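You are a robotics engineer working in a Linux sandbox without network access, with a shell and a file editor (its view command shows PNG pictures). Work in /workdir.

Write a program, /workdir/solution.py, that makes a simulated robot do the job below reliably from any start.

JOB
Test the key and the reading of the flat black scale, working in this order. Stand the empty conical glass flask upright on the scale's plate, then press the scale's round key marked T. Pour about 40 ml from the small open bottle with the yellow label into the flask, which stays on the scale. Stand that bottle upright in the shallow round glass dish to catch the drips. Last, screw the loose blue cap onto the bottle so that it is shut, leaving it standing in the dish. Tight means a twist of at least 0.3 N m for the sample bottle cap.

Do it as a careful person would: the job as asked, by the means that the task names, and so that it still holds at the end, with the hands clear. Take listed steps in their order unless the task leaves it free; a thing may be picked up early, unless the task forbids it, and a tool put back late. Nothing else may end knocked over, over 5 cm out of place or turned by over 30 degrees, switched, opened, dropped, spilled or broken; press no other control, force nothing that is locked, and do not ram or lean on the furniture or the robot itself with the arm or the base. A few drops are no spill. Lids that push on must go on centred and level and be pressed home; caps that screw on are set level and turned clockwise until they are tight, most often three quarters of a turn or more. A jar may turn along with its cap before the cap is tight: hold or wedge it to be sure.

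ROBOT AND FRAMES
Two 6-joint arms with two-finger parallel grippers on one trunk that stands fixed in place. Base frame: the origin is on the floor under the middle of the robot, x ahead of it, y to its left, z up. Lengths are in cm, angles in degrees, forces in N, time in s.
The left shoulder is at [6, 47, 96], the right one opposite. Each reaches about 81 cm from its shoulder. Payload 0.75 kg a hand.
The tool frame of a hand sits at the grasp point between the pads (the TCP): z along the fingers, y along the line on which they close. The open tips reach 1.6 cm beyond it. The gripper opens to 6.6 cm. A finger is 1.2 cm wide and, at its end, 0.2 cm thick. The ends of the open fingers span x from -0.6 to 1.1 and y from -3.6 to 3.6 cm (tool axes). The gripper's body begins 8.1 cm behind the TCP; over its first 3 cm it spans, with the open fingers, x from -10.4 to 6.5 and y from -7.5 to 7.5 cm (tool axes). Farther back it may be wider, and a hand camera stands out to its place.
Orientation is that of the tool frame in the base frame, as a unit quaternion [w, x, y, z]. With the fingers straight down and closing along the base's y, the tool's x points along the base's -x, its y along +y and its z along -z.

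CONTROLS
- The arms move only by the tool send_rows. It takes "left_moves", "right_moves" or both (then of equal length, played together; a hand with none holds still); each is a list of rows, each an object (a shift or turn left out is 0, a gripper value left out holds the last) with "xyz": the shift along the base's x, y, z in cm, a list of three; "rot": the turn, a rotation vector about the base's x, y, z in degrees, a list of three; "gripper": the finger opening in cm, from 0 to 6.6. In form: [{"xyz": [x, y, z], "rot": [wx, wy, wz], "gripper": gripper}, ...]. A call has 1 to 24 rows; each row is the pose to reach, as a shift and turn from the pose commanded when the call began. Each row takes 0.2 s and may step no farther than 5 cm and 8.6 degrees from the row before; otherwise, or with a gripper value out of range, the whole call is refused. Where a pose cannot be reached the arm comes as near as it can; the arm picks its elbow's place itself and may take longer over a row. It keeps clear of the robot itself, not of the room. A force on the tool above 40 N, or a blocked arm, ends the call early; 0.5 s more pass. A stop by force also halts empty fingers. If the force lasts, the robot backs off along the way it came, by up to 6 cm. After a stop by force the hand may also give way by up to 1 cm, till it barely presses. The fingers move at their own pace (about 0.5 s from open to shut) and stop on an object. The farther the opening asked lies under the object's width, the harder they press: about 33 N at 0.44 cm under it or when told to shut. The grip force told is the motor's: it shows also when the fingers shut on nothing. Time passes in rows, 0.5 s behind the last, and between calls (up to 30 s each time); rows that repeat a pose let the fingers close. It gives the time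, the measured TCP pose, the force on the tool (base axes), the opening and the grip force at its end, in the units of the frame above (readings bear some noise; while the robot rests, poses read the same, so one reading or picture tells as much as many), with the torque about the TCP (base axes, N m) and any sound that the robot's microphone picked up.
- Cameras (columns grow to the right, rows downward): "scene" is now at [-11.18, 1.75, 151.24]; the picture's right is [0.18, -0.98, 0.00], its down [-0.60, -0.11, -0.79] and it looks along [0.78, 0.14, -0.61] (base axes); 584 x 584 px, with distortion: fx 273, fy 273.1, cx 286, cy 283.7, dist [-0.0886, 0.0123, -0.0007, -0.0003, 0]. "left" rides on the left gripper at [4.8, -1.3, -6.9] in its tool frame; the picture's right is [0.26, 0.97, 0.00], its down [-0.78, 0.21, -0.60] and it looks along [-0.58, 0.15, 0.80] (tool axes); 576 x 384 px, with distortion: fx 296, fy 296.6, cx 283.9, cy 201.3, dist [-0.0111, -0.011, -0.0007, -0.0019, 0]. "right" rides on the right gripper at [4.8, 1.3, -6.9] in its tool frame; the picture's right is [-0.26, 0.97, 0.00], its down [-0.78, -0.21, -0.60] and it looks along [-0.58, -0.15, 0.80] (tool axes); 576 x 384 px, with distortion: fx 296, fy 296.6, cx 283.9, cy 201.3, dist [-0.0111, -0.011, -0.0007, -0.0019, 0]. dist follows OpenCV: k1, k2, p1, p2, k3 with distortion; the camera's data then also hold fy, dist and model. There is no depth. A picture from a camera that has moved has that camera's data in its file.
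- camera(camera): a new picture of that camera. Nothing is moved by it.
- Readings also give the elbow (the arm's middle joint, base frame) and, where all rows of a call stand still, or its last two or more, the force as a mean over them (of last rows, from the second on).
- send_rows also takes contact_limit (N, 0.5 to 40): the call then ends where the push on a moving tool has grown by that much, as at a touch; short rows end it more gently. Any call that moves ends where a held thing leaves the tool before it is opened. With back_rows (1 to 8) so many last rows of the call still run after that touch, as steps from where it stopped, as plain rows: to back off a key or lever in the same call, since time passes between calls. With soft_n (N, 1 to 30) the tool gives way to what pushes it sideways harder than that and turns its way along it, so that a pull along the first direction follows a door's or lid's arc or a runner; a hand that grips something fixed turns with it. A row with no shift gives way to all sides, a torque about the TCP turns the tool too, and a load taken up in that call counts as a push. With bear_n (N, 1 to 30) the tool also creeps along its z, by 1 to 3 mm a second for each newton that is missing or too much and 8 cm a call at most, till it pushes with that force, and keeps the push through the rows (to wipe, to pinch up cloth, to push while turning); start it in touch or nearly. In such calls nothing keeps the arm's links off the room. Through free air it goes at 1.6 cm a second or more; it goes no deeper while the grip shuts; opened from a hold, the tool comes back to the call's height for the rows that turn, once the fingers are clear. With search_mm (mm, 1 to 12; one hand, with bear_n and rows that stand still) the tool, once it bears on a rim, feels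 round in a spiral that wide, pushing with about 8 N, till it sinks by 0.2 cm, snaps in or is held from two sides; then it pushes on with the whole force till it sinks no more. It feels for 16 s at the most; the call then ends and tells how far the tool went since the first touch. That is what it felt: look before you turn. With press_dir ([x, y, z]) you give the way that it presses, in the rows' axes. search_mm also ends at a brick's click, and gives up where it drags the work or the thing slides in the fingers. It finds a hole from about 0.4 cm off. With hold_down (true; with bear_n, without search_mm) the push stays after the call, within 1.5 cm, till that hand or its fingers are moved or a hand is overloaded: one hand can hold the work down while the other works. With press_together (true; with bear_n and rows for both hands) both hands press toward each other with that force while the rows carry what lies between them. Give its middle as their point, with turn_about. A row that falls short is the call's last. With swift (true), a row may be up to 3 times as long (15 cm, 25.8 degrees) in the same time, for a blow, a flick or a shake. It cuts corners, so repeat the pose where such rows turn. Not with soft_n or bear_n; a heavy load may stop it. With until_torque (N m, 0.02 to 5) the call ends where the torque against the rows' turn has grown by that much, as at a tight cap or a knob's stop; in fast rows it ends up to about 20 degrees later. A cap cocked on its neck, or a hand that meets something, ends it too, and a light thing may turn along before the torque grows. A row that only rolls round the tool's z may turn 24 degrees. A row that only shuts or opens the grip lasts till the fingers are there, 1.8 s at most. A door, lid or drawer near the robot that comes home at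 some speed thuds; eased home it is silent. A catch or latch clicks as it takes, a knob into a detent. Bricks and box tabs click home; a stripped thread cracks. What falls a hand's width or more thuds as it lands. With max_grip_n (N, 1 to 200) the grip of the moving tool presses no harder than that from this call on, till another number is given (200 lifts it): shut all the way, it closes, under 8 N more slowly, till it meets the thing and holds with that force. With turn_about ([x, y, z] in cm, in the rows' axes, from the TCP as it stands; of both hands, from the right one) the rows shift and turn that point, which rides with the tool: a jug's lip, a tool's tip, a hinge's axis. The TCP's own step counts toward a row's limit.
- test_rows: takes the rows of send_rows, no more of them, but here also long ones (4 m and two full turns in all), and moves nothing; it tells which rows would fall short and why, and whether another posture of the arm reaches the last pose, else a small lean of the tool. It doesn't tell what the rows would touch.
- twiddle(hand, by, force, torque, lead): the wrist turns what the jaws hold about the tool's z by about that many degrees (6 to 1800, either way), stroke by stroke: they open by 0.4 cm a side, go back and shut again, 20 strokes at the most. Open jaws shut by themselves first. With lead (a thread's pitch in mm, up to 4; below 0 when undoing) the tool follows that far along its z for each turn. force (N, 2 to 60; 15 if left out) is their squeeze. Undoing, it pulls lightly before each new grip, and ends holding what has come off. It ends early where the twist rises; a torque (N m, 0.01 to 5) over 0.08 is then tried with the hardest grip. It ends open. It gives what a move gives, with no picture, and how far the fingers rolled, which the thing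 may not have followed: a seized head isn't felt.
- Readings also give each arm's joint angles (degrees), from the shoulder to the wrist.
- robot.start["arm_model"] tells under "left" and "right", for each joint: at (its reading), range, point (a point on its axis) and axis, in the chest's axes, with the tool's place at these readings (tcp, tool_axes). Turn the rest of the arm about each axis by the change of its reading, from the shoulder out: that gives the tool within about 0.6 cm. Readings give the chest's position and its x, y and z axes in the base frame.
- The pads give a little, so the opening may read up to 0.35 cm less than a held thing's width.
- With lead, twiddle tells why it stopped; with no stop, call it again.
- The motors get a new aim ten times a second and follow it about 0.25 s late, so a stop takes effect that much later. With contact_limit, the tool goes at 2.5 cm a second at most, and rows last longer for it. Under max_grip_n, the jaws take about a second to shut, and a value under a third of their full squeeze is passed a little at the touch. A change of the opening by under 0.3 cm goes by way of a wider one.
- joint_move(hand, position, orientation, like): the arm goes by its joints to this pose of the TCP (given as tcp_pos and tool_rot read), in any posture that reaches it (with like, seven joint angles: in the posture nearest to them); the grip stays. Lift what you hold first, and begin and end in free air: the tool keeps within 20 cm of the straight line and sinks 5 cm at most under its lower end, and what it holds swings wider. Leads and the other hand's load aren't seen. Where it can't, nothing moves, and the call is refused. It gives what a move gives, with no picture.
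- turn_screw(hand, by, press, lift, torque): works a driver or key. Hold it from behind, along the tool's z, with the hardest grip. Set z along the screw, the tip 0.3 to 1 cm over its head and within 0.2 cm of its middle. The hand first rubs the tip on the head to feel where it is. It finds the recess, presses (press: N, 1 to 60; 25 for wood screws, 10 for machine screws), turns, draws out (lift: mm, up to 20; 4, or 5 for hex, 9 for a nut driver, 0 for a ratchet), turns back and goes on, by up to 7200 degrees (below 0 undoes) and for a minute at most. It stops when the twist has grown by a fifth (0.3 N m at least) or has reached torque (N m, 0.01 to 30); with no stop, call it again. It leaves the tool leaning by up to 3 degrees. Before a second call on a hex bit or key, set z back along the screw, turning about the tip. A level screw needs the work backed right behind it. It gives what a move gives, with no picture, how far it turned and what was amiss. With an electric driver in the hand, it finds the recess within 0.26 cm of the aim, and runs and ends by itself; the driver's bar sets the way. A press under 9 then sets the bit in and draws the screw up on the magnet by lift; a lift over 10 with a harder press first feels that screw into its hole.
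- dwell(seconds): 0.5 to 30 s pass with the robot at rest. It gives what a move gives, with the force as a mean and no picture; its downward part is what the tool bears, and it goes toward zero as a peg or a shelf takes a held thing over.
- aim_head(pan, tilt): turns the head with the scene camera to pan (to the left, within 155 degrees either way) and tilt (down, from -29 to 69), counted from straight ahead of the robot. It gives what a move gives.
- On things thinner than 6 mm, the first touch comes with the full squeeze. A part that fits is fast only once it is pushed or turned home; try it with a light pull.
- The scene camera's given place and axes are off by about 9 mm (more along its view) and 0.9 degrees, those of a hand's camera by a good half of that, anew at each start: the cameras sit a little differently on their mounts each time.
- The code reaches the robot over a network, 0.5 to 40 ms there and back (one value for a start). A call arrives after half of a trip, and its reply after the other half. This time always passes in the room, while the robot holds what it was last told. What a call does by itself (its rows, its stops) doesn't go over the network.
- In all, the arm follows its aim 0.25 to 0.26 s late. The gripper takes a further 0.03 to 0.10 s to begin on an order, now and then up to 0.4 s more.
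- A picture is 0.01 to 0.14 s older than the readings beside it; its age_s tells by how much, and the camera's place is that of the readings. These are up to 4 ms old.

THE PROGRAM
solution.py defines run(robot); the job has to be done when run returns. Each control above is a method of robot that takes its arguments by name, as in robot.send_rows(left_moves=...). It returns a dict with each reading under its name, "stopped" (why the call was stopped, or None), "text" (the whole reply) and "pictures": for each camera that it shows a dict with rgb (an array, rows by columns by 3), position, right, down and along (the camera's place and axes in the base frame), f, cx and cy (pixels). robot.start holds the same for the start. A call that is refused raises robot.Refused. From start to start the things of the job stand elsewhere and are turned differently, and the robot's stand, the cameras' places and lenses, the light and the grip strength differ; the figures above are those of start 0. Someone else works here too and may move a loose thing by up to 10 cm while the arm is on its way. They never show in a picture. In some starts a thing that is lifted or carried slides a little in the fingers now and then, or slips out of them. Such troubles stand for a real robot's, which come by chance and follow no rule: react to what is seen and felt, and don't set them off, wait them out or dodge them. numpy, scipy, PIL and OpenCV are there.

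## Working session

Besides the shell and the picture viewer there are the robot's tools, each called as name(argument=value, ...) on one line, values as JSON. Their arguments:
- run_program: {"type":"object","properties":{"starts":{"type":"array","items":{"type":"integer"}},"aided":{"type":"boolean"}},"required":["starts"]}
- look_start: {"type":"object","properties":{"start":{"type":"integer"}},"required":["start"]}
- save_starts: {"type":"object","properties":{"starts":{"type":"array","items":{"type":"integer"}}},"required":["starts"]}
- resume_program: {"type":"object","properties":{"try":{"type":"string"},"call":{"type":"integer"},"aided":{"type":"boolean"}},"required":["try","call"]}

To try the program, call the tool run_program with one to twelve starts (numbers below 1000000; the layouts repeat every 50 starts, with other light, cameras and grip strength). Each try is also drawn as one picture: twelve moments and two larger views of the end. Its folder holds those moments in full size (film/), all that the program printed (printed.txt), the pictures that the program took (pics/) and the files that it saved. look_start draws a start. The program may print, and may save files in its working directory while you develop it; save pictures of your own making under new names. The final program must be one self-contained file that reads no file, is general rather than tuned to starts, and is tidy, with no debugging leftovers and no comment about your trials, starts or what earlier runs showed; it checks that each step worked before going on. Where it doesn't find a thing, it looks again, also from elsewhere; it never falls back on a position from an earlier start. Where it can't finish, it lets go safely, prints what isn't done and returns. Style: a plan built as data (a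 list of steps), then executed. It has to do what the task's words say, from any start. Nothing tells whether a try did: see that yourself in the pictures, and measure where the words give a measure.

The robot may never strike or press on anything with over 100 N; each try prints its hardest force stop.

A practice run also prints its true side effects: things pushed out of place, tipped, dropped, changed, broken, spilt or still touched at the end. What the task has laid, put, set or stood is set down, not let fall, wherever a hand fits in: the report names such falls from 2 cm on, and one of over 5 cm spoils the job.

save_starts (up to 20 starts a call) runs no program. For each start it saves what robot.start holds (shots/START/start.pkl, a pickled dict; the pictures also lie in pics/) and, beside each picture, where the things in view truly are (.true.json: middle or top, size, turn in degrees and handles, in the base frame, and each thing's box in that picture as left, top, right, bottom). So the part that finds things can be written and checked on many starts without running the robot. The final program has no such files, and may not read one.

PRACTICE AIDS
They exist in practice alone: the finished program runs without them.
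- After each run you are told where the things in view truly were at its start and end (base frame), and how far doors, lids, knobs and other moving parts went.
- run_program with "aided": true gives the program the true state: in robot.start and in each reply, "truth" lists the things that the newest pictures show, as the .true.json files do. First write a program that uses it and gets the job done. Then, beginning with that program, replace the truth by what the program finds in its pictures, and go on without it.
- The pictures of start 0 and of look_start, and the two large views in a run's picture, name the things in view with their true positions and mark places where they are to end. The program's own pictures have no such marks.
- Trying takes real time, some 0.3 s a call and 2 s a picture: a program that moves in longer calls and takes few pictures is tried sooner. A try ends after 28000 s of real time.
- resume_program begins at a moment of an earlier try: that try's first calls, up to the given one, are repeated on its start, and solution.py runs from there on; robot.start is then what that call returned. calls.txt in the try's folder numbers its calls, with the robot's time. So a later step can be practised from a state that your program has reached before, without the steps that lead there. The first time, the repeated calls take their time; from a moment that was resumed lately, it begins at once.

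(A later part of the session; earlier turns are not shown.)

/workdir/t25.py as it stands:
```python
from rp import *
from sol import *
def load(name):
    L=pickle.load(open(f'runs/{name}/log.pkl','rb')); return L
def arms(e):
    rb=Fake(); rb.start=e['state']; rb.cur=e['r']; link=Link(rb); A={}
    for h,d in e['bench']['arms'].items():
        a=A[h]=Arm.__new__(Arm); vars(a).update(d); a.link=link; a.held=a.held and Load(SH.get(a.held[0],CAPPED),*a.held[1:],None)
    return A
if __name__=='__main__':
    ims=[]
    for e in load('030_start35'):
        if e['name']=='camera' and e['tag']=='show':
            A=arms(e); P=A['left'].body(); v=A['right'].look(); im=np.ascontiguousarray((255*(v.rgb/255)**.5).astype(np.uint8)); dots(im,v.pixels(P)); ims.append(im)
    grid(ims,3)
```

```bash
cd /workdir; cat src/g_steps.py src/h_plan.py
```

```text
# ---------------------------------------------------------------- steps

# The hand's height, pitch, yaw and roll for the right arm's pictures of the scale.
SCALE_VIEWS = [(21, 85, 0, 0), (21, 75, 0, 80), (21, 75, 0, -80), (22, 55, 0, -60), (25, 25, -24, -160), (21, 58, 0, 0)]


def find_scale(bench):
    for pan in (None, 0, 15, -15):
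        if pan is not None:
            bench.link.call("aim_head", pan=pan, tilt=45)
        frame = find_bench(bench.link.view("scene"))
        if frame:
            bench.arms = {hand: Arm(bench.link, hand, *frame) for hand in ("right", "left")}
            return
    raise Trouble("the scale is not to be seen")


def calibrate(bench, hand):
    """Learn from pictures of its fingers and of the scale how an arm truly stands."""
    arm = bench.arms[hand]
    arm.model, arm.sightings = arm.nominal, {}
    shots = []
    for height, pitch, yaw, roll in SCALE_VIEWS:
        arm.move(arm.viewpoint(np.array([-5, 0, SCALE_TOP]), height, pitch, -arm.side * yaw, -arm.side * roll))
        shots.append((arm.joints(), bench.link.view(hand)))
    fingers = copy(shots[0][1])
    fingers.grey = np.sort([view.grey for _, view in shots], 0)[-2:].mean(0)
    fingers.place, fingers.axes = arm.mount
    shifts = span(1.4, 0.2)
    arm.learn(None, fingers, align(fingers, finger_edges(float(arm.read("opening"))),
                                   lattice(shifts, shifts, shifts, [0], [0], [0]), np.repeat([0.5, 0.4], 3)))
    for rough in (True, False):
        for q, view in shots:
            view = arm.placed(view, *arm.pose(q))
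            shifts = span(rough * (4 if len(arm.sightings) > 1 else 7), 0.5)
            guesses = lattice(shifts, shifts, [0], [0], [0], span(6 * rough, 3))
            leeway = np.repeat([2.0, 4.0] if rough else [0.4, 0.8], 3)
            arm.learn(q, view, align(view, scale_edges(view.place), guesses, leeway))
    note("sightings", len(arm.sightings), arm.model - arm.nominal)
    if len(arm.sightings) < 5:
        raise Trouble(f"the {hand} camera does not show the scale clearly")


def survey(bench, hand, *shapes):
    arm = bench.arms[hand]
    views = list(bench.sweep(arm))
    for shape in shapes:
        foot = bench.spot(arm, shape, views)
        if foot is None:
            bench.find(arm, shape)
        else:
            bench.feet[shape] = foot
    bench.park(arm)


def flask_spot(bench):
    """The flask's place on the plate: a little toward the right arm if that one has far to reach."""
    return PAN - np.clip(norm(level(PAN - bench.right.model[:3])) - 68, 0, 3.6) * bench.right.outward(PAN)


def on_plate(bench):
    return norm(bench.feet[FLASK] - flask_spot(bench)) < 1.5


def stand_flask(bench):
    left, spot = bench.left, flask_spot(bench)
    bench.pick(left, FLASK, spot + 2.7 * UP)
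    bench.set_down(left, spot, 2.7)
    bench.find(left, FLASK)
    if not on_plate(bench):
        raise Trouble("the flask does not stand on the plate")


def watch(bench, pitch=70):
    """The left hand's picture of the display and the flask."""
    q = bench.left.viewpoint(DISPLAY, 20, pitch)
    if effort(bench.left.joints(), q) > 0.5:
        bench.go(bench.left, q)
    return bench.left.look()


def flask_shifted(bench):
    return not (on_plate(bench) and bench.in_place(FLASK, watch(bench)))


def weigh(bench):
    """The scale's reading once it has settled."""
    for pitch in (70, 80, 60):
        readings = [read_display(watch(bench, pitch))]
        while len(readings) < 12 and readings.count(None) < 4:
            bench.link.call("dwell", seconds=1)
            readings.append(read_display(bench.left.look()))
            if readings[-1] is not None and readings[-1] == readings[-2]:
                return readings[-1]
    raise Trouble("the display is not legible")


def press_key(bench):
    """Press with the shut fingers of the right hand, or of the left one if the bottle is in its way."""
    arm = bench.left if norm(level(bench.feet[BOTTLE] - KEY)) < 16 else bench.right
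    if flask_shifted(bench):
        stand_flask(bench)
        bench.confirm(FLASK, watch(bench))
    arm.grip(0)

    def over_key(pitch, yaw, roll, heights=(7, 3, -0.3)):
        return [arm.posture(KEY + height * UP, pitch, yaw, roll, TIP) for height in heights]

    lean = bench.roomiest(arm, over_key, product((65, 55, 45, 35), (0, 20, -20), (0, 45, -45, 90, -90)), ["key"])
    high, low, *pressing = over_key(*lean, (7, 1, *np.arange(0, -2.5, -0.4)))
    bench.go(arm, high)
    arm.move(low, exact=True)
    clicked = any("click" in arm.glide(q, 0.5).get("heard", "") for q in pressing)
    arm.move(high)
    arm.move(arm.raised(high, TRAVEL_HEIGHT))
    arm.grip(OPEN)
    if not clicked or weigh(bench) != 0:
        raise Trouble("the key did not set the scale to zero")


DOSE, DASH = 40, 20  # grams in all, and in one dash at most
SPLASH, GRAMS_PER_DEGREE = 5, 2.2  # what a dash gives at the tilt of the one before, and for each degree more
REST_TILT, DRY_TILT, LAST_TILT = 64, 73.3, 98  # between dashes, where the flow begins, of the last dash


def lip_of(foot, axis):
    return foot + BOTTLE.height * axis + 1.85 * unit(axis * axis[2] - UP)


def pouring(arm, mouth, tilt, start, joints):
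    """The posture that tilts the bottle with its lip over the mouth and the fingers off the flask.

    Only the given joints change.
    """
    def misfit(angles):
        q = start.copy()
        q[joints] = angles
        foot, axis = arm.load_pose(q)
        aim = mouth + np.interp(tilt, [60, 70, 81], [2.0, 1.5, 1.2]) * UP - 0.2 * unit(level(axis))
        gap = FLASK.gaps(mouth - FLASK.height * UP, arm.body(q, loaded=False)).min()
        return np.r_[lip_of(foot, axis) - aim, tilt_of(axis) - tilt, 0.3 * (chain(q)[1] - chain(start)[1])[:, 2],
                     np.minimum(0, [gap - 0.9, q[2] - 40, q[4] - 17]) * [2, 0.03, 0.1]]

    q = start.copy()
    q[joints] = least_squares(misfit, start[joints]).x
    return q


def poise(arm, mouth):
    """Bring the bottle's lip over the mouth, just short of pouring. Gives whether the grip is still good."""
    for _ in range(3):
        midway = pouring(arm, mouth, DRY_TILT + 4, arm.joints(), [0, 3, 4, 5])
        goal = pouring(arm, mouth, REST_TILT, midway, [3, 4, 5])
        aim = lip_of(*arm.load_pose(goal))
        arm.move(goal, 0.3)
        if not arm.follow_load():
            return False
        if norm(level(lip_of(*arm.load_pose()) - aim)) < 0.2:
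            break
    return True


def dash(arm, mouth, tilt):
    """Tip the bottle briskly and take it back at once: a slow trickle would run down its neck."""
    rest = arm.joints()
    peak = pouring(arm, mouth, tilt, rest, [3, 4, 5])
    arm.play(np.r_[np.linspace(rest, peak, min(round((tilt - REST_TILT) / 2), 16) + 1)[1:],
                   np.linspace(peak, rest, 5)[1:]])


def pour(bench):
    """Pour dash by dash till the scale shows the dose. An empty flask that is out of place is set up anew."""
    right, empty = bench.right, not bench.extra_tilt
    if empty and flask_shifted(bench):
        bench.clear_hands()
        press_key(bench)
    grams = weigh(bench)
    if grams >= DOSE - 3:
        return
    bench.find(right, FLASK)
    if empty and not on_plate(bench):
        raise Trouble("the flask is out of place")
    bench.pick(right, BOTTLE)
    mouth = bench.feet[FLASK] + FLASK.height * UP
    right.move(right.raised(right.joints(), 18), 0.6)
    bench.check_grip(right)
    aside = pouring(right, mouth, DRY_TILT, right.posture(mouth, 14, -22, -80, easy=True), list(range(6)))
    aside += [-3.5, 0, 0, 0, 0, 23]
    right.move(aside, 0.6, exact=True)
    bench.check_grip(right)
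    bench.confirm(FLASK, watch(bench))
    try:
        while grams < DOSE - 3 and DRY_TILT + bench.extra_tilt < LAST_TILT and poise(right, mouth):
            bench.confirm(FLASK, watch(bench))
            wanted = min(DOSE, grams + DASH)
            bench.extra_tilt += (wanted - grams - SPLASH) / GRAMS_PER_DEGREE
            note("tip", DRY_TILT + bench.extra_tilt, right.joints())
            dash(right, mouth, DRY_TILT + bench.extra_tilt)
            grams = weigh(bench)
            if abs(grams - wanted) > 6:  # the hand may be touching the flask
                right.move(aside, 0.6)
                grams = weigh(bench)
    finally:
        right.move(aside, 0.6)
    print(f"The scale shows {grams} g.")
    if grams < DOSE - 3:
        raise Trouble("the flask has got too little")


def check_in_dish(bench, bottle):
    view = bench.find(bench.right, bottle)
    dish, score = bench.locate_near(DISH, [view], bench.feet[bottle], 1.5)
    if score < 0.25 or norm(level(dish - bench.feet[bottle])) > 1.4:
        raise Trouble("the bottle does not stand in the dish")
    bench.feet[DISH] = dish


def stand_bottle(bench):
    right = bench.right
    bench.pick(right, BOTTLE)
    bench.find(right, DISH)
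    bench.set_down(right, bench.feet[DISH] + DISH_FLOOR * UP, 2.7, leeway=0.7)
    check_in_dish(bench, BOTTLE)
    bench.dish_home = bench.feet[DISH]


# The cap's way onto the neck: its lean, and how far its near edge is beyond the neck's and above the rim.
HOOKING = [(18, -0.5, 0.9), (18, -0.5, -0.7), (14, 0.3, -0.7), (0, 0.1, -0.8)]


def hooking(arm, foot, yaw):
    near_edge = arm.held.foot + 2.3 * np.cross(arm.held.axis, [0, 1, 0])
    ahead = np.cross(arm.pose(arm.upright(foot + CAP_SEAT * UP, yaw))[1][:, 1], UP)
    return [arm.posture(foot + (beyond - 2.3) * ahead + (BOTTLE.height + above) * UP,
                        arm.held.pitch - lean, yaw, offset=near_edge) for lean, beyond, above in HOOKING]


def lay_cap(bench):
    """Hook the leaning cap over the near side of the neck, which centres it, and let it down level."""
    right = bench.right
    bench.park(bench.left)
    bench.pick(right, CAP, bench.feet[BOTTLE] + (CAP_SEAT + 5) * UP)
    bench.find(right, BOTTLE)
    foot = bench.feet[BOTTLE]
    yaw = bench.hover(right, foot + CAP_SEAT * UP, 3.5, lambda yaw: hooking(right, foot, yaw))
    bench.check_grip(right)
    bench.confirm(BOTTLE, right.look())
    for index, q in enumerate(hooking(right, foot, yaw)):
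        right.move(q, 0.3, exact=index < 2)
    if bench.feel_down(right, foot[2] + CAP_SEAT) > 0.7:
        right.move(right.sunk(right.joints(), -3), 0.5)
        bench.set_back(right)
        raise Trouble("the cap has not gone over the neck")
    bench.release(right)
    del bench.feet[CAP]
    bench.feet[CAPPED] = foot
    bench.find(right, CAPPED)
    del bench.feet[BOTTLE]


STEADYING = [(12, yaw, 4.8) for yaw in (20, -20, 26, -26, 34)]


def shared_spot(bench):
    """The nearest place for the bottle where the left hand can hold it and the right one turn its cap."""
    left, right = bench.left, bench.right
    foot = bench.feet[CAPPED]
    spots = foot + lattice(span(24, 1), span(24, 1), [0])
    ways = np.linspace(foot, spots, 10)[1:, :, :2]
    spots = spots[(spots[:, 0] >= min(foot[0], TABLE_FRONT + 4))
                  & (norm(np.maximum(abs(ways) - SCALE_HALF, 0)) > DISH.radius + 1).all(0)]
    strain = sum(np.maximum(norm(level(spots - arm.model[:3])) - reach, 0) ** 2
                 for arm, reach in ((left, 74.5), (right, 50)))
    for spot in spots[np.argsort(norm(spots - foot) + 2 * strain)][:60]:
        with suppress(Trouble):
            bench.roomiest(left, lambda *o: bench.approach(left, spot, *o)[-1:], STEADYING, bench.stack(foot))
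            return spot
    raise Trouble("there is no place for the dish that both hands reach")


def slide(bench, bottle, spot):
    """Push the dish along the table by the bottle, which is kept lightly pressed to its floor."""
    right = bench.right
    if norm(level(spot - bench.feet[bottle])) < 1.2:
        return
    right.held = bench.take(right, bottle, product((40, 48, 54), YAWS[BOTTLE], (3.6,)), [at_height(spot, DISH_FLOOR)])
    yaw = right.yaw()
    start = right.load_pose()[0] - 0.6 * UP
    end = at_height(spot, start[2])
    try:
        for foot in *np.linspace(start, end + 0.8 * unit(end - start), int(norm(end - start) / 4) + 2)[1:], end:
            right.move(right.upright(foot, yaw), 0.4)
    finally:
        bench.feet[DISH] = level(right.load_pose()[0])
        bench.release(right)
    check_in_dish(bench, bottle)


def bring_near(bench):
    bench.park(bench.right)
    spot = shared_spot(bench)
    note("spot", spot - bench.feet[CAPPED])
    slide(bench, CAPPED, spot)


def put_back(bench):
    check_in_dish(bench, SHUT)
    slide(bench, SHUT, bench.dish_home)


STROKE = 80
# Twists in N m as the wrist reads them; up to 0.1 of that is its own friction.
TIGHT, FIRM, TWIST_PER_DEGREE = 0.46, 0.55, 0.025


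def turn_cap(arm, end):
    """Roll the hand clockwise to a joint angle, in smaller steps as the twist grows. Gives the twist."""
    twist = 0.0
    while twist < FIRM and arm.joints()[5] < end - 2:
        q = arm.joints()
        q[5] = min(q[5] + np.clip((FIRM - twist) / TWIST_PER_DEGREE, 3, 20), end)
        arm.move(q)
        twist = -arm.torques()[5]
    return twist


def tighten(bench):
    """The left hand holds the bottle, the right one turns the cap with its free side toward the left."""
    left, right = bench.left, bench.right
    bench.park(right)
    bench.take(left, CAPPED, STEADYING)
    holding = left.sunk(left.joints(), 0.2)
    left.glide(holding)
    facing = heading(left.pose()[1][:, 2]) - heading(right.outward(bench.feet[CAPPED]))
    bench.take(right, CAPPED, [(90, facing + STROKE / 2, CAP_SEAT + 1.8)])
    start = right.joints()
    for _ in range(10):
        twist = turn_cap(right, start[5] + STROKE)
        bench.cap_turn += right.joints()[5] - start[5]
        if twist >= TIGHT:
            break
        right.grip(6.2)
        if left.pose()[0][2] > left.pose(holding)[0][2] + 0.5:  # the soft arm has crept up with the bottle
            left.glide(holding)
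        right.move(start, 1.5, exact=True)
        if right.grip(0) < 4.9:
            raise Trouble("the fingers did not close on the middle of the cap")
    if twist < TIGHT or bench.cap_turn < 150:
        raise Trouble("the cap does not run down its thread")
    print(f"The cap is tight after {bench.cap_turn:.0f} degrees; the wrist reads {twist:.2f} N m.")
    for arm in (right, left):
        bench.release(arm)
        bench.park(arm)
    bench.feet[SHUT] = bench.feet.pop(CAPPED)


def look_over(bench):
    bench.park(bench.right)
    bench.confirm(FLASK, watch(bench))
    print(f"The flask stands on the scale, which shows {weigh(bench)} g.")


# ---------------------------------------------------------------- plan

ATTEMPTS = 6
# What each step is for, the function that does it and checks it, and its arguments.
PLAN = [
    ("find the scale", find_scale),
    ("learn how the right arm stands", calibrate, "right"),
    ("find the bottle, the dish and the cap", survey, "right", BOTTLE, DISH, CAP),
    ("learn how the left arm stands", calibrate, "left"),
    ("find the flask", survey, "left", FLASK),
    ("stand the flask on the scale", stand_flask),
    ("press the key marked T", press_key),
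    ("pour about 40 ml into the flask", pour),
    ("stand the bottle in the dish", stand_bottle),
    ("set the cap on the bottle", lay_cap),
    ("bring the dish within reach of both hands", bring_near),
    ("screw the cap tight", tighten),
    ("push the dish back to its place", put_back),
    ("look the work over", look_over),
    ("move the hands clear", Bench.clear_hands),
]
GIVING_UP = [("let go", Bench.recover), PLAN[-1]]


def carry_out(bench, purpose, action, *arguments):
    """Try a step a few times. Gives whether it worked."""
    for attempt in range(ATTEMPTS):
        note("STEP", action.__name__)
        try:
            if attempt:
                bench.recover()
            action(bench, *arguments)
            return True
        except (Trouble, ValueError) as trouble:
            note("TROUBLE", trouble)
            print(f"Could not {purpose}: {trouble}.")
    return False


def run(robot):
    bench = Bench(robot)
    for index, step in enumerate(PLAN):
        if not carry_out(bench, *step):
            for last_step in GIVING_UP:
                carry_out(bench, *last_step)
            print("Not done: " + "; ".join(purpose for purpose, *_ in PLAN[index:]) + ".")
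            return
    print("The job is done.")
```

```bash
cd /workdir; cat devtail.py; cat shi.py; cat t49.py; cat ed.py; cat res.py; ls runs/046_start40 runs/046_start40/pics | head -120; sed -n 60,140p runs/046_start40/calls.txt | cut -c1-200
```

```text
# ---- DEV HARNESS
import pickle, traceback, sys
np.set_printoptions(precision=2,suppress=True,linewidth=200)
LOG=[]; TH={}; ARMS={}; NOTES=[]; STATE={}; BRIEF=[]
def _tag(): return '/'.join(f.name for f in traceback.extract_stack()[:-1] if f.filename.endswith('solution.py') and f.name[0] not in '_<' and f.name not in('run','main','view','look','send','glide','advance','call','attempt','note','move','carry_out'))
def _plain(b): return dict(feet={s.name:f.copy() for s,f in b.feet.items()},extra={k:v for k,v in vars(b).items() if k not in('link','arms','feet','left','right')},arms={h:{**{k:v for k,v in vars(a).items() if k not in('link','sightings','held')},'held':a.held and (a.held.shape.name,a.held.foot,a.held.axis)} for h,a in ARMS.items()})
def note(*a,bench=None):
    st=LOG[-1]['state'] if LOG else {}
    s=' '.join('%.2f'%x if isinstance(x,float) else str(x) for x in a)
    if a[0]=='tip' and B_ in TH:
        f,ax=ARMS['right'].load_pose(); u=unit(level(ax)); d=lip_of(T(B_)-4.675*ax,ax)-T(F_)-7.25*UP; s+=' tilt %.1f true %s along %.2f side %.2f up %.2f'%(tilt_of(ax),TH[B_]['tilt'],d@u,np.cross(u,d)[2],d[2])
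    NOTES.append('%d %.0fs %s'%(len(LOG),st.get('clock',0),s))
_call=Link.call
def _logged(self,control,**k):
    try: r=_call(self,control,**k)
    except Trouble as e: note('REFUSED',_tag(),e); raise
    for t in r.get('truth',[]):
        n=t['name']
        if n in NAME.values() and n in TH and norm(np.subtract(t['centre'],TH[n]['centre']))>1.5 and not any(a.held and NAME[a.held.shape.name]==n for a in ARMS.values()): note('  moved',n,np.subtract(t['centre'],TH[n]['centre']),t['tilt'])
        TH[n]=t
    tag=_tag(); rr=r
    if control!='camera': rr={a:b for a,b in r.items() if a!='pictures'}
    LOG.append(dict(name=control,args=k,r=rr,state={a:b for a,b in self.readings.items() if a not in('pictures','truth','text')},tag=tag,models={h:a.model.copy() for h,a in ARMS.items()},bench=_plain(STATE['b']) if STATE else None))
    if r['stopped']: note('STOPPED',tag,r['stopped'][:150])
    for a in r:
        if 'reach' in a or 'short' in a or "can't" in a or 'itself' in a: note('EXTRA',tag,a[:130],str(r[a])[:160])
    if 'heard' in r: note('HEARD',tag,r['heard'])
    if control=='camera' and k['camera'] in ARMS:
        a=ARMS[k['camera']]
        if a.held and NAME[a.held.shape.name] in [t['name'] for t in r.get('truth',[])]:
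            f,ax=a.load_pose(); n=NAME[a.held.shape.name]; note('  held',a.held.shape.name,'err',f+ax*MID(a.held.shape)-T(n),'tilt',float(tilt_of(ax)),TH[n]['tilt'],'op',a.read('opening'),*(('rel',T(n)-T(B_ if a.held.shape is CAP else D_)) if a.held.shape is not FLASK and D_ in TH else ()))
    return r
Link.call=_logged
_init=Arm.__init__
def _arm(self,*a): _init(self,*a); ARMS[self.hand]=self
Arm.__init__=_arm
_binit=Bench.__init__
def _bench(self,*a): _binit(self,*a); STATE['b']=self
Bench.__init__=_bench
F_,B_,D_,C_='conical flask','sample bottle','glass dish','sample bottle cap'
NAME={'flask':F_,'bottle':B_,'dish':D_,'cap':C_,'capped bottle':C_,'shut bottle':C_}
def MID(s): return s.height-1.25 if s.blue else s.height/2
def T(n): return np.array(TH[n]['centre'])-TH['bench scale pan']['top']+PAN
_locate=locate
def locate(shape,views,places):
    f,s=_locate(shape,views,places); n=NAME[shape.name]
    note('  loc',_tag()[:-7],shape.name,f,float(s),*(('err',f+MID(shape)*UP-T(n)) if n in TH else ())); return f,s
_move=Arm.move
def _mv(self,goal,speed=1.0,exact=False):
    n=len(LOG); r=_move(self,goal,speed,exact)
    if exact: note('  exact',_tag(),len(LOG)-n,self.pose()[0]-self.pose(goal)[0])
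    return r
Arm.move=_mv
_run=globals().get('run')
def run(robot):
    for t in robot.start.get('truth',[]): TH[t['name']]=t
    try: globals().get('main',_run)(robot)
    except Exception as e: note('CRASH','/'.join('%s:%d'%(f.name,f.lineno) for f in traceback.extract_tb(e.__traceback__)[1:]),repr(e)); print(NOTES[-1])
    finally:
        pickle.dump(robot.start,open('start.pkl','wb')); pickle.dump(LOG,open('log.pkl','wb')); open('notes.txt','w').write('\n'.join(NOTES)+'\n')
import sys
from dev import *
# shi.py run cols scale lognumbers [crop x0,y0,x1,y1]
L=pickle.load(open(glob.glob(f'runs/{sys.argv[1]}/log.pkl')[0],'rb')); k=float(sys.argv[3]); ims=[]
for i in eval(f'np.r_[{sys.argv[4]}]'):
    e=L[i-1]
    if e['name']!='camera': continue
    im=e['r']['pictures'][e['args']['camera']]['rgb']
    if len(sys.argv)>5: x0,y0,x1,y1=eval(sys.argv[5]); im=im[y0:y1,x0:x1]
    im=cv2.resize(im[::-1,::-1],None,fx=k,fy=k,interpolation=cv2.INTER_AREA if k<1 else cv2.INTER_CUBIC)
    cv2.putText(im,f"{i} {e['state']['clock']}",(5,15),0,.5,(255,0,0),1); ims.append(im)
grid(ims,int(sys.argv[2]))
from t25 import *
L=load(sys.argv[1]); h=sys.argv[3]
for i in eval('np.r_[%s]'%sys.argv[2]):
    e=L[i-1]; a=arms(e)[h]; s=e['state']; th={t['name']:t for t in e['r'].get('truth',[])}
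    b=th.get(sys.argv[4] if len(sys.argv)>4 else 'sample bottle'); p=a.pose(); pad=p[0]+p[1]@PAD
    print(i,e['tag'][-16:],'op %.2f f %.0f'%(s[h+'_opening'],s[h+'_gripper_force']),'pad',pad,'q3 %.0f'%a.joints()[2], b and (np.array(b['centre'])-th['bench scale pan']['top']+PAN,b['tilt']))
def sub(p,*pairs):
    s=open(p).read()
    for a,b in pairs:
        if isinstance(a,tuple):
            i=s.index(a[0]); j=s.index(a[1],i); s=s[:i]+b+s[j:]
        else:
            assert s.count(a)==1,(p,a,s.count(a)); s=s.replace(a,b)
    open(p,'w').write(s)
import sys,pickle,base64,glob
from rp import *
class r: log=pickle.load(open(f'runs/{sys.argv[1]}/log.pkl','rb'))
th={}
for e in r.log: th=dict(th); th.update({t['name']:t for t in e['r'].get('truth',[])}); e['th']=th
pass; n=int(sys.argv[2]); off=sum(1 for _ in open(f'runs/{sys.argv[1]}/calls.txt') if _[0].isdigit())-len(r.log); e=r.log[n-off-1]; b=r.log[min(n-off,len(r.log)-1)]['bench']
open('state.py','w').write('''
import base64
def resumed(robot):
    st,b,th=pickle.loads(base64.b64decode(%r))
    for k,v in th.items(): TH.setdefault(k,v)
    bench=Bench(robot); SH={s.name:s for s in(FLASK,BOTTLE,DISH,CAP,CAPPED)}
    if 'clock' not in robot.start: bench.link.readings=st
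    bench.feet={SH[k]:v for k,v in b['feet'].items()}; vars(bench).update(b['extra'])
    for h,d in b['arms'].items():
        a=Arm.__new__(Arm); a.drag=np.ones(6); vars(a).update(d); a.link=bench.link; x=a.held; a.held=None; ARMS[h]=bench.arms[h]=a; a.held=x and Load(SH[x[0]],*x[1:],a.look_at_load())
    return bench
'''%base64.b64encode(pickle.dumps((e['state'],b,e['th']))))
print(off,e['name'],e['tag'])
runs/046_start40:
calls.txt
film
film.png
pics
printed.txt
solution.py

runs/046_start40/pics:
000_left.json
000_left.png
000_right.json
000_right.png
000_scene.json
000_scene.png
001_scene.json
001_scene.png
003_right.json
003_right.png
007_right.json
007_right.png
013_right.json
013_right.png
015_right.json
015_right.png
019_right.json
019_right.png
025_right.json
025_right.png
027_right.json
027_right.png
030_right.json
030_right.png
032_right.json
032_right.png
034_right.json
034_right.png
038_left.json
038_left.png
042_left.json
042_left.png
048_left.json
048_left.png
050_left.json
050_left.png
054_left.json
054_left.png
060_left.json
060_left.png
062_left.json
062_left.png
065_left.json
065_left.png
067_left.json
067_left.png
069_left.json
069_left.png
074_left.json
074_left.png
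077_left.json
077_left.png
084_left.json
084_left.png
095_left.json
095_left.png
097_left.json
097_left.png
099_left.json
099_left.png
101_left.json
101_left.png
104_left.json
104_left.png
106_left.json
106_left.png
108_left.json
108_left.png
110_left.json
110_left.png
113_left.json
113_left.png
115_left.json
115_left.png
117_left.json
117_left.png
119_left.json
119_left.png
122_left.json
122_left.png
124_left.json
124_left.png
126_left.json
126_left.png
128_left.json
128_left.png
132_left.json
132_left.png
134_left.json
134_left.png
136_left.json
136_left.png
138_left.json
138_left.png
141_left.json
141_left.png
143_left.json
143_left.png
145_left.json
145_left.png
147_left.json
147_left.png
149_left.json
149_left.png
152_left.json
152_left.png
154_left.json
154_left.png
156_left.json
156_left.png
158_left.json
60 118.1 s camera
61 120.7 s send_rows
62 122.2 s send_rows
63 123.9 s send_rows
64 125.0 s send_rows
65 126.3 s send_rows
66 126.4 s camera
67 128.5 s send_rows
68 131.2 s send_rows
69 132.3 s send_rows
70 134.2 s send_rows
71 135.9 s send_rows
72 137.7 s send_rows
73 138.8 s send_rows
74 142.1 s send_rows
75 142.1 s camera
76 144.2 s send_rows
77 144.2 s camera
78 146.2 s send_rows
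79 146.2 s camera
80 149.5 s send_rows
81 149.5 s camera
82 151.9 s send_rows
83 151.9 s camera
84 153.8 s send_rows
85 153.8 s camera
86 156.0 s send_rows
87 156.1 s camera
88 157.8 s send_rows
89 157.9 s camera
90 160.5 s send_rows
91 160.5 s camera
92 163.2 s send_rows
93 163.2 s camera
94 165.4 s send_rows
95 165.4 s camera
96 167.2 s send_rows
97 167.2 s camera
98 170.4 s send_rows
99 170.4 s camera
100 173.7 s send_rows
101 173.7 s camera
102 175.9 s send_rows
103 175.9 s camera
104 177.7 s send_rows
105 177.8 s camera
106 178.9 s send_rows
107 181.7 s send_rows
108 181.7 s camera
109 183.7 s send_rows
110 183.7 s camera
111 185.9 s send_rows
112 186.0 s camera
113 188.4 s send_rows
114 188.4 s camera
115 191.6 s send_rows
116 191.7 s camera
117 194.1 s send_rows
118 194.1 s camera
119 195.9 s send_rows
120 195.9 s camera
121 198.2 s send_rows
122 198.2 s camera
123 200.0 s send_rows
124 200.0 s camera
125 202.6 s send_rows
126 202.6 s camera
127 205.3 s send_rows
128 205.3 s camera
129 207.5 s send_rows
130 207.5 s camera
131 209.3 s send_rows
132 209.3 s camera
133 212.5 s send_rows
134 212.5 s camera
135 215.8 s send_rows
136 215.8 s camera
137 218.0 s send_rows
138 218.0 s camera
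139 219.8 s send_rows
140 219.8 s camera
```

```bash
cd /workdir; cat dev.py | head -60; cat t25.py; cat rp.py; python3 - <<'E'
import cv2,numpy as np
ims=[cv2.imread(f'runs/046_start40/pics/{n}_left.png')[::-1,::-1] for n in ('077','084','095','097')]
cv2.imwrite('v/a40.png',np.vstack([np.hstack(ims[:2]),np.hstack(ims[2:])]))
E
ls runs/046_start41/pics | grep png | tr '\n' ' '
```

```text
import pickle,json,glob,cv2,numpy as np
from scipy.spatial.transform import Rotation as Rot
from scipy.optimize import least_squares
np.set_printoptions(precision=2,suppress=True,linewidth=200)
def quat(q): return Rot.from_quat([q[1],q[2],q[3],q[0]]).as_matrix()
def rv(v): return Rot.from_rotvec(v,degrees=True).as_matrix()
def vr(R): return Rot.from_matrix(R).as_rotvec(degrees=True)
class Cam:
    def __init__(s,p):
        s.rgb=np.asarray(p['rgb']); s.p=np.array(p['position'],float)
        s.R=Rot.from_matrix(np.c_[p['right'],p['down'],p['along']]).as_matrix()
        s.f=np.array([p['f'],p['fy']]); s.c=np.array([p['cx'],p['cy']]); s.d=np.array(p['dist'],float)
    def proj(s,X,p=None,R=None):
        q=(np.asarray(X,float)-(s.p if p is None else p))@(s.R if R is None else R)
        x,y=q[...,0]/q[...,2],q[...,1]/q[...,2]; r2=np.minimum(x*x+y*y,3); k1,k2,p1,p2,_=s.d
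        g=1+k1*r2+k2*r2*r2
        return np.stack([x*g+2*p1*x*y+p2*(r2+2*x*x),y*g+p1*(r2+2*y*y)+2*p2*x*y],-1)*s.f+s.c
    def ray(s,uv):
        K=np.array([[s.f[0],0,s.c[0]],[0,s.f[1],s.c[1]],[0,0,1]])
        n=cv2.undistortPoints(np.array(uv,float).reshape(-1,1,2),K,s.d).reshape(-1,2)
        return np.c_[n,np.ones(len(n))]@s.R.T
    def onz(s,uv,z):
        r=s.ray(uv); return s.p+r*((z-s.p[2])/r[:,2:3])
    def top(s,x0,x1,y0,y1,z,res):
        xs=np.arange(x1,x0,-res); ys=np.arange(y1,y0,-res)
        X=np.stack(np.broadcast_arrays(xs[:,None],ys[None],z),-1)
        uv=s.proj(X).astype(np.float32)
        return cv2.remap(s.rgb,uv[...,0],uv[...,1],cv2.INTER_CUBIC)
def circ(c,r,z,n=60):
    a=np.linspace(0,2*np.pi,n); return np.c_[c[0]+r*np.cos(a),c[1]+r*np.sin(a),np.full(n,z)]
def draw(im,uv,k=1,col=(255,0,0)):
    uv=np.clip(uv,-2000,2000)
    cv2.polylines(im,[np.round(((uv+.5)*k-.5)*16).astype(np.int32)],False,col,1,cv2.LINE_AA,4)
def dots(im,uv,k=1,col=(255,0,0),r=1):
    for p in np.clip(uv,-2000,2000).reshape(-1,2): cv2.circle(im,tuple(int(v) for v in np.round(((p+.5)*k-.5)*16)),int(16*r),col,-1,cv2.LINE_AA,4)
def big(im,k): return cv2.resize(im,None,fx=k,fy=k,interpolation=cv2.INTER_CUBIC)
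def grid(ims,cols,f='v/m.png'):
    H=max(i.shape[0] for i in ims); W=max(i.shape[1] for i in ims)
    ims=[cv2.copyMakeBorder(np.ascontiguousarray(i if i.ndim==3 else np.dstack([i]*3)),0,H-i.shape[0],0,W-i.shape[1],0) for i in ims]
    while len(ims)%cols: ims.append(ims[0]*0)
    cv2.imwrite(f,np.vstack([np.hstack(ims[i:i+cols]) for i in range(0,len(ims),cols)])[:,:,::-1])
def truth(s):
    th={}
    for c in ['scene','left','right']:
        for t in json.load(open(f'shots/{s}/pics/000_{c}.true.json'))['things']:
            th[t['name']]=np.array(t.get('centre',t.get('top')))
    return th
from rp import *
from sol import *
def load(name):
    L=pickle.load(open(f'runs/{name}/log.pkl','rb')); return L
def arms(e):
    rb=Fake(); rb.start=e['state']; rb.cur=e['r']; link=Link(rb); A={}
    for h,d in e['bench']['arms'].items():
        a=A[h]=Arm.__new__(Arm); vars(a).update(d); a.link=link; a.held=a.held and Load(SH.get(a.held[0],CAPPED),*a.held[1:],None)
    return A
if __name__=='__main__':
    ims=[]
    for e in load('030_start35'):
        if e['name']=='camera' and e['tag']=='show':
            A=arms(e); P=A['left'].body(); v=A['right'].look(); im=np.ascontiguousarray((255*(v.rgb/255)**.5).astype(np.uint8)); dots(im,v.pixels(P)); ims.append(im)
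    grid(ims,3)
"""replay helpers"""
from dev import *
import sol,time,sys,os
F_,B_,D_,C_='conical flask','sample bottle','glass dish','sample bottle cap'
SH={s.name:s for s in(sol.FLASK,sol.BOTTLE,sol.DISH,sol.CAP,sol.CAPPED,sol.SHUT)}; NAME={'flask':F_,'bottle':B_,'dish':D_,'cap':C_,'capped bottle':C_,'shut bottle':C_}; UP=sol.UP
class Fake:
    class Refused(Exception): pass
    def camera(s,camera): return s.cur
class Run:
    def __init__(s,name):
        d=glob.glob(f'runs/{name}')[0]; s.name=name; s.log=pickle.load(open(d+'/log.pkl','rb')); s.rb=Fake(); s.rb.start=pickle.load(open(d+'/start.pkl','rb'))
        s.link=sol.Link(s.rb); th={t['name']:t for t in s.rb.start.get('truth',[])}
        s.bench=sol.find_bench(sol.View(s.rb.start['pictures']['scene'])) or (np.zeros(3),0)
        s.arm={h:sol.Arm(s.link,h,*s.bench) for h in('left','right')}
        for i,e in enumerate(s.log):
            th=dict(th); th.update({t['name']:t for t in e['r'].get('truth',[])}); e['th']=th; e['i']=i+1
        if th: s.O=np.array(th['bench scale pan']['top'])-sol.PAN
    def shots(s,h='',tag=''): return [e for e in s.log if e['name']=='camera' and e['args']['camera']!='scene' and h in e['args']['camera'] and tag in e['tag']+'$']
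    def at(s,e,logged=True):
        s.link.readings=e['state']; s.rb.cur=e['r']
        for h,m in e['models'].items():
            if logged: s.arm[h].model=m
            x=e.get('bench') and e['bench']['arms'][h]['held']; s.arm[h].held=sol.Load(SH[x[0]],*x[1:],None) if x else None
    def view(s,e,logged=True,at_load=False): s.at(e,logged); a=s.arm[e['args']['camera']]; return a.look_at_load() if at_load else a.look()
    def T(s,e,n): return np.array(e['th'][n]['centre'])-s.O
    def foot(s,e,S): return s.T(e,NAME[S.name])-S.height/2*UP
def runs(p): return sorted((os.path.basename(d) for d in glob.glob(f'runs/{p}')),key=lambda n:(n[:3],int(n.split('start')[1])))
def label(im,t): cv2.putText(im,str(t),(5,15),0,.5,(255,0,0),1); return im
000_left.png 000_right.png 000_scene.png 001_scene.png 003_right.png 007_right.png 013_right.png 015_right.png 019_right.png 025_right.png 027_right.png 030_right.png 032_right.png 034_right.png 038_left.png 042_left.png 048_left.png 050_left.png 054_left.png 060_left.png 062_left.png 065_left.png 067_left.png 069_left.png 074_left.png 076_left.png 083_left.png 106_left.png 108_left.png 120_left.png 122_left.png 123_left.png 124_left.png 127_left.png 129_right.png 132_right.png 135_right.png 143_right.png 145_right.png 147_right.png 154_right.png 155_left.png 158_right.png 159_left.png 161_left.png 163_left.png 165_left.png 167_right.png 168_left.png 171_left.png 173_left.png 175_left.png 177_right.png 179_right.png 183_right.png 201_right.png 205_right.png 207_right.png 213_right.png 215_right.png 217_right.png 219_right.png 221_right.png 223_right.png 226_right.png 228_right.png 230_right.png 232_right.png 234_right.png 236_right.png 238_right.png 241_right.png 243_right.png 245_right.png 247_right.png 249_right.png 251_right.png 254_right.png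 256_right.png 258_right.png 260_right.png 262_right.png 264_right.png 266_right.png 268_right.png 271_right.png 273_right.png 275_right.png 277_right.png 279_right.png 281_right.png 284_right.png 301_right.png 304_right.png 309_right.png 311_right.png 313_right.png 315_right.png 317_right.png 319_right.png 322_right.png 324_right.png 326_right.png 328_right.png 330_right.png 332_right.png 334_right.png 336_right.png 338_right.png 340_right.png 343_right.png 345_right.png 347_right.png 349_right.png 351_right.png 354_right.png 
```

View /workdir/v/a40.png

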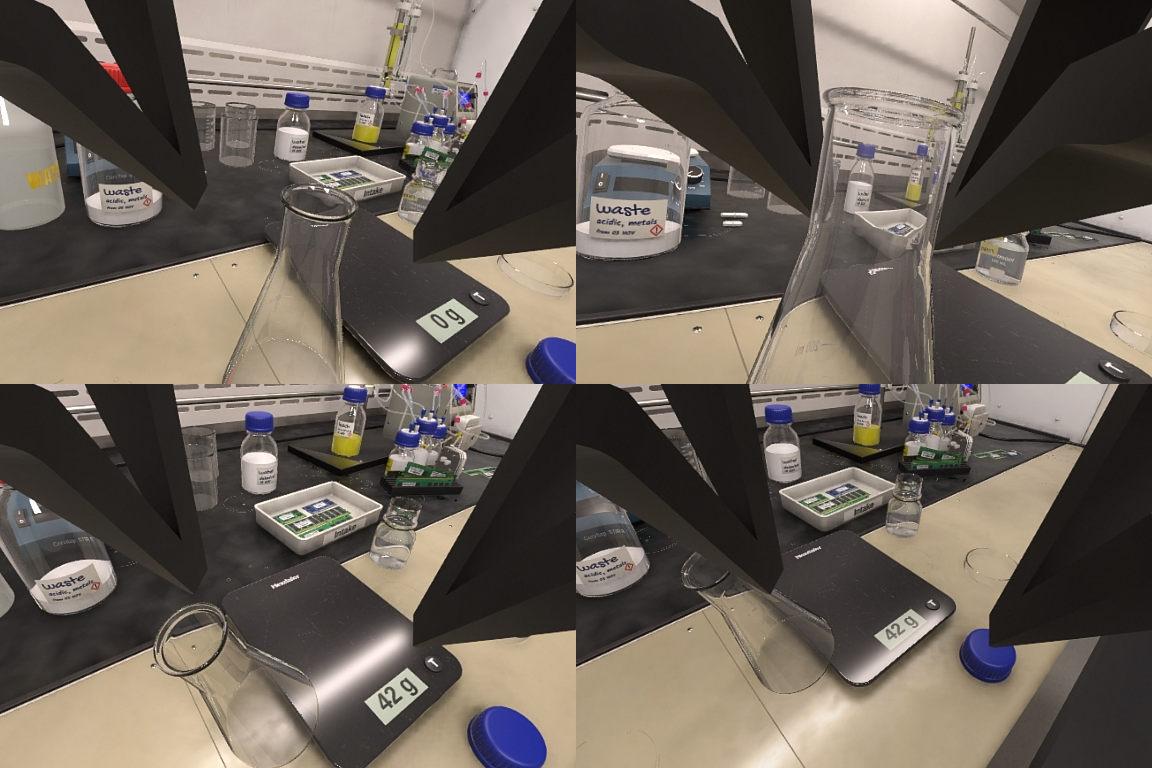

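```bash
cd /workdir; python3 - <<'E'
import cv2,numpy as np
ims=[cv2.imread(f'runs/046_start41/pics/{n}_right.png')[::-1,::-1] for n in ('201','215','217','219','281','284')]
cv2.imwrite('v/a41.png',np.vstack([np.hstack(ims[:2]),np.hstack(ims[2:4]),np.hstack(ims[4:])]))
E
```

```text
(no output)
```

View /workdir/v/a41.png

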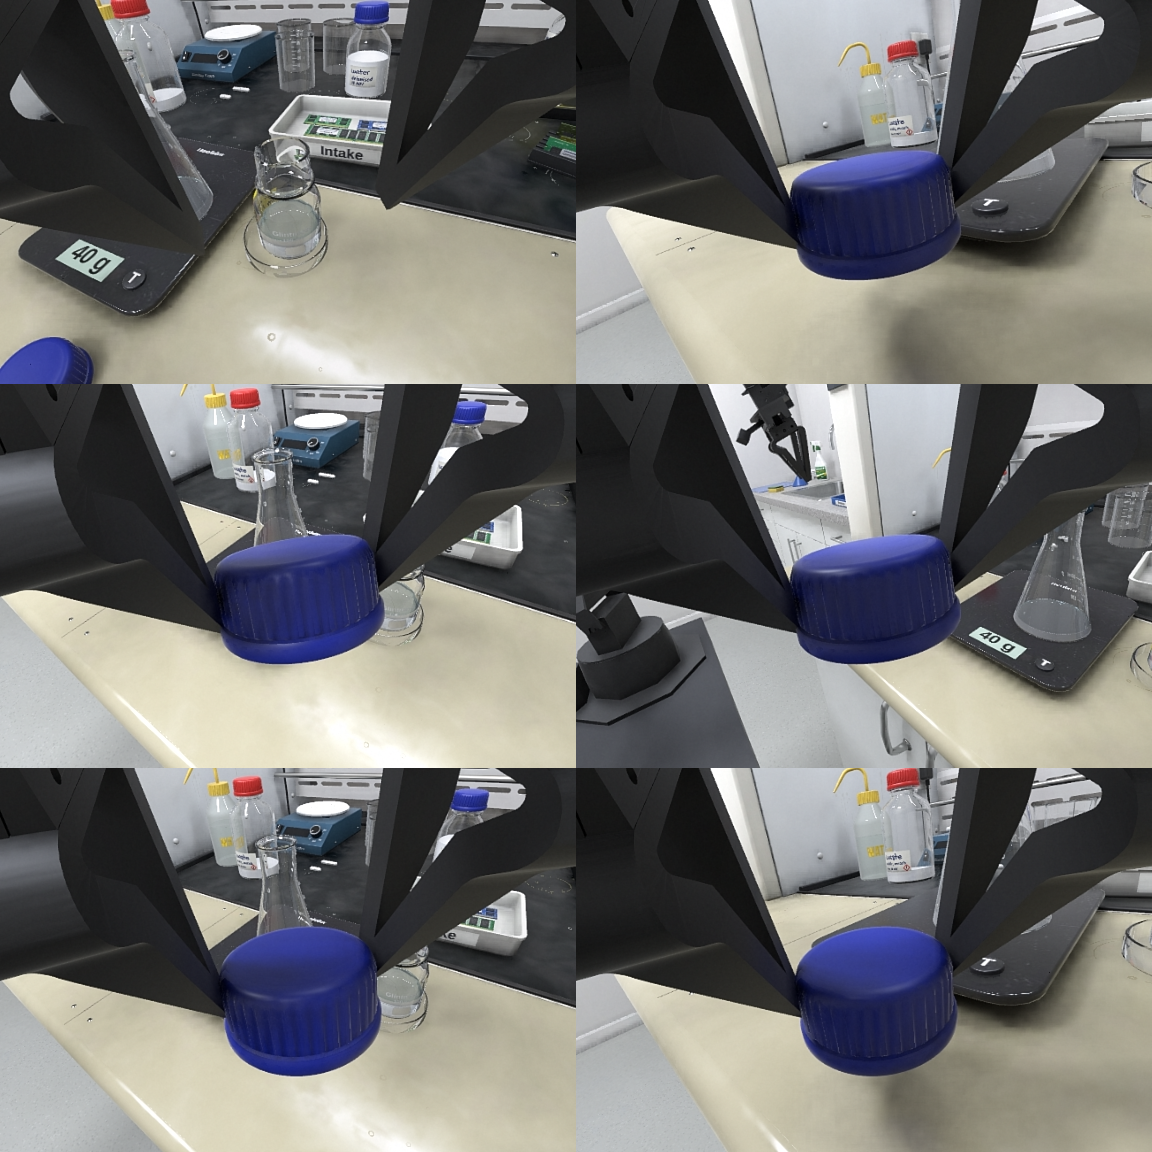

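```bash
cd /workdir; cat dry.py; cat lay.py; ls shots | tr '\n' ' '; cat slips.py
```

```text
"""kinematic dry run over the seen layouts: perfect arm, perfect sight"""
from rp import *
from lay import layout
import sol,traceback
from sol import *
start=pickle.load(open('shots/0/start.pkl','rb'))
_dash=sol.dash
def dry(s,seed=0,verbose=False):
    l=layout(s); rng=np.random.default_rng(seed*100+s); l['cap']=np.array([-16.5,-5,0]); what=''
    if os.environ.get('MIX'):
        l['O']=layout(int(rng.integers(40)))['O']; what=str(l['O'][:2])
    if os.environ.get('MOVE'):
        RAD=dict(flask=4.2,bottle=2.8,dish=3.8,cap=2.6)
        while True:
            k=rng.choice(list(RAD)); p=l[k]+about_z(rng.uniform(0,360))[0]*rng.uniform(4,10)
            if -21+RAD[k]<p[0]<9.5-RAD[k] and norm(np.maximum(abs(p[:2])-SCALE_HALF,0))>RAD[k]+1 and all(norm(p-l[j])>RAD[j]+RAD[k]+1.5 for j in RAD if j!=k): break
        l[k]=p; what+=' %s %s'%(k,p[:2].round(1))
    what+=' b%s d%s'%(l['bottle'][:2].round(1),l['dish'][:2].round(1)); out=[]; S=dict(n=0,rows=0,minroom=(9,),q3=99,q5=99,low=(9,))
    rb=Fake(); rb.start=dict(start); rb.camera=lambda camera:dict(pictures=start['pictures']); rb.dwell=lambda seconds:{}
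    b=Bench(rb); sol.note=lambda *a,**k: out.append(' '.join('%.1f'%x if isinstance(x,float) else str(x) for x in a)) if a[0] in os.environ.get('N','spot,TROUBLE').split(',') or a[0]=='room' and 0<a[3]<0.8 else None
    class A(Arm):
        q=None; op=6.6; floor=None
        def joints(s): return Arm.joints(s) if s.q is None else s.q.copy()
        def read(s,n): return s.op if n=='opening' else Arm.read(s,n)
        def grip(s,o):
            s.op=o
            if o==0:
                p=s.pose()[0]
                for sh,f in b.feet.items():
                    if sh is not DISH and norm(level(f-p))<2 and p[2]<f[2]+sh.height+.5: s.op=3.2 if sh is FLASK else 5.2
            return s.op
        def torques(s): return np.array([0,0,0,0,0,-.6*(b.cap_turn>300)])
        def look(s): return None
        def look_at_load(s): return None
        def send(s,rows,**k): return dict(stopped=None)
        def glide(s,goal,speed=1,**k):
            Arm.glide(s,goal,speed); S['n']+=1; tag=[f.name for f in traceback.extract_stack() if f.filename.endswith('sol.py')]
            for q in np.linspace(s.joints(),goal,6):
                S['q3']=min(S['q3'],q[2]); S['q5']=min(S['q5'],q[4]); S['w']=(tag[:3],q.round()) if q[4]==S['q5'] else S.get('w'); S['low']=min(S['low'],(round(s.body(q)[:len(HAND_BODY),2].min(),1),tag[0]))
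                if 'go' in tag or 'turn_cap' in tag or tag[:2]==['tighten','release']: S['minroom']=min(S['minroom'],(round(b.room(s,q,() if 'go' in tag else (CAPPED,DISH)),1),*tag[:2],str(q.round())))
                if s.holds(BOTTLE) and 'tip' not in tag and tilt_of(s.load_pose(q)[1])>64.5 and tag[0]!="pour": out.append('TILT'+str(tag))
            s.q=np.array(goal,float); return dict(stopped=None,heard='click')
    for h in('left','right'):
        a=b.arms[h]=A(b.link,h,l['O'],0); a.model[3:9]+=rng.normal(0,[.7,.3,.3,2,2,2])*(seed>0)
        for height,pitch,yaw,roll in SCALE_VIEWS: a.move(a.viewpoint(np.array([-5,0,SCALE_TOP]),height,pitch,-a.side*yaw,-a.side*roll))
        list(b.sweep(a))
    b.feet={FLASK:l['flask'],BOTTLE:l['bottle'],DISH:l['dish'],CAP:np.array([-16.5,-5,0])}
    if l['flask'] is None or l['bottle'] is None: return print(s,'n/a')
    b.locate_near=lambda shape,views,foot,reach:(b.grounded(shape,foot[None])[0],.5)
    def fd(arm,floor): arm.move(arm.sunk(arm.joints(),arm.load_pose()[0][2]-floor)); return 0
    b.feel_down=fd; Load.follow=lambda s,v:(0,0); S['m']=0
    def rd(v):
        if b.right.holds(BOTTLE): S['m']=max(S['m'],int((tilt_of(b.right.load_pose()[1])-68)*3.1))
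        return S['m']
    sol.read_display=lambda v:S['m']; sol.dash=lambda a,m,t:(_dash(a,m,t),S.update(m=int((t-73.6)*3.2)),[out.append('lip %s'%(lip_of(*a.load_pose(q))-m).round(1)) for q in np.linspace(a.joints(),pouring(a,m,t,a.joints(),[3,4,5]),3) if t>82 and 'lip' in os.environ.get('N','')]); sol.print=lambda *a:None
    try:
        for _,st,*ar in PLAN[5:]: st(b,*ar)
    except Exception as e: out.append('FAIL '+'/'.join(f.name for f in traceback.extract_tb(e.__traceback__)[1:])+' '+str(e))
    if out or S['q5']<12 or S['q3']<30 or S['minroom'][0]<.5: print(s,what,'q3 %.0f q5 %.0f'%(S['q3'],S['q5']),*S['minroom'][:3],S['w'] if S['q5']<12 else '','|',' | '.join(out).replace('np.float64',''),flush=True)
if __name__=='__main__':
    from multiprocessing import Pool
    seed=int(sys.argv[2]) if len(sys.argv)>2 else 0
    with Pool(8) as p: p.starmap(dry,[(s,seed) for s in eval(f'np.r_[{sys.argv[1]}]')])
import json,numpy as np
def layout(s):
    th={}
    for c in ['scene','left','right']:
        for t in json.load(open(f'shots/{s}/pics/000_{c}.true.json'))['things']: th[t['name']]=t
    O=np.array(th['bench scale pan']['top'])-[1.8,0,1.8]
    g=lambda n:(np.array(th[n]['centre'])-O)*[1,1,0] if n in th else None
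    return dict(O=O,flask=g('conical flask'),bottle=g('sample bottle'),dish=g('glass dish'),L=np.array([6,47,96])-O,R=np.array([6,-47,96])-O)
0 1 10 11 12 13 14 15 16 17 18 19 2 20 21 22 23 24 25 26 27 28 29 3 30 31 32 33 34 35 36 37 38 39 4 5 6 7 8 9 """in-hand slides per run, from the truth"""
from t25 import *
for n in sum((runs(p) for p in sys.argv[1].split(',')),[]):
    last={}; carry=0; t0=0
    for i,e in enumerate(load(n)):
        if not e['bench'] or not e['bench']['arms']: continue
        th={t['name']:t for t in e['r'].get('truth',[])}
        if 'bench scale pan' in th: O=np.array(th['bench scale pan']['top'])-PAN
        for h,a in arms(e).items():
            if not a.held: last.pop(h,None); continue
            nm=NAME[a.held.shape.name]; carry+=e['state']['clock']-t0
            if nm not in th: continue
            tcp,tool=a.pose(); p=(np.array(th[nm]['centre'])-O-tcp)@tool
            if h in last and norm(p-last[h])>.45: d=p-last[h]; print(n,i+1,'%.0fs'%e['state']['clock'],'carry %.0f'%carry,e['tag'][:30],nm,'along %.1f across %.1f'%(d@a.held.axis,np.cross(a.held.axis,d)[1]),'tilt',th[nm]['tilt'],'%.0f'%tilt_of(a.load_pose()[1]),'z %.1f'%(th[nm]['centre'][2]-90),'op',a.read('opening'),a.read('gripper_force'),(e['r']['stopped'] or '')[:40])
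            last[h]=p
        t0=e['state']['clock']
```

save_starts(starts=[40,41,42,43,44,45,46,47,48,49])

```text
shots/40: start.pkl, pics/000_scene.true.json, pics/000_right.true.json, pics/000_left.true.json
shots/41: start.pkl, pics/000_scene.true.json, pics/000_right.true.json, pics/000_left.true.json
shots/42: start.pkl, pics/000_scene.true.json, pics/000_right.true.json, pics/000_left.true.json
shots/43: start.pkl, pics/000_scene.true.json, pics/000_right.true.json, pics/000_left.true.json
shots/44: start.pkl, pics/000_scene.true.json, pics/000_right.true.json, pics/000_left.true.json
shots/45: start.pkl, pics/000_scene.true.json, pics/000_right.true.json, pics/000_left.true.json
shots/46: start.pkl, pics/000_scene.true.json, pics/000_right.true.json, pics/000_left.true.json
shots/47: start.pkl, pics/000_scene.true.json, pics/000_right.true.json, pics/000_left.true.json
shots/48: start.pkl, pics/000_scene.true.json, pics/000_right.true.json, pics/000_left.true.json
shots/49: start.pkl, pics/000_scene.true.json, pics/000_right.true.json, pics/000_left.true.json
```

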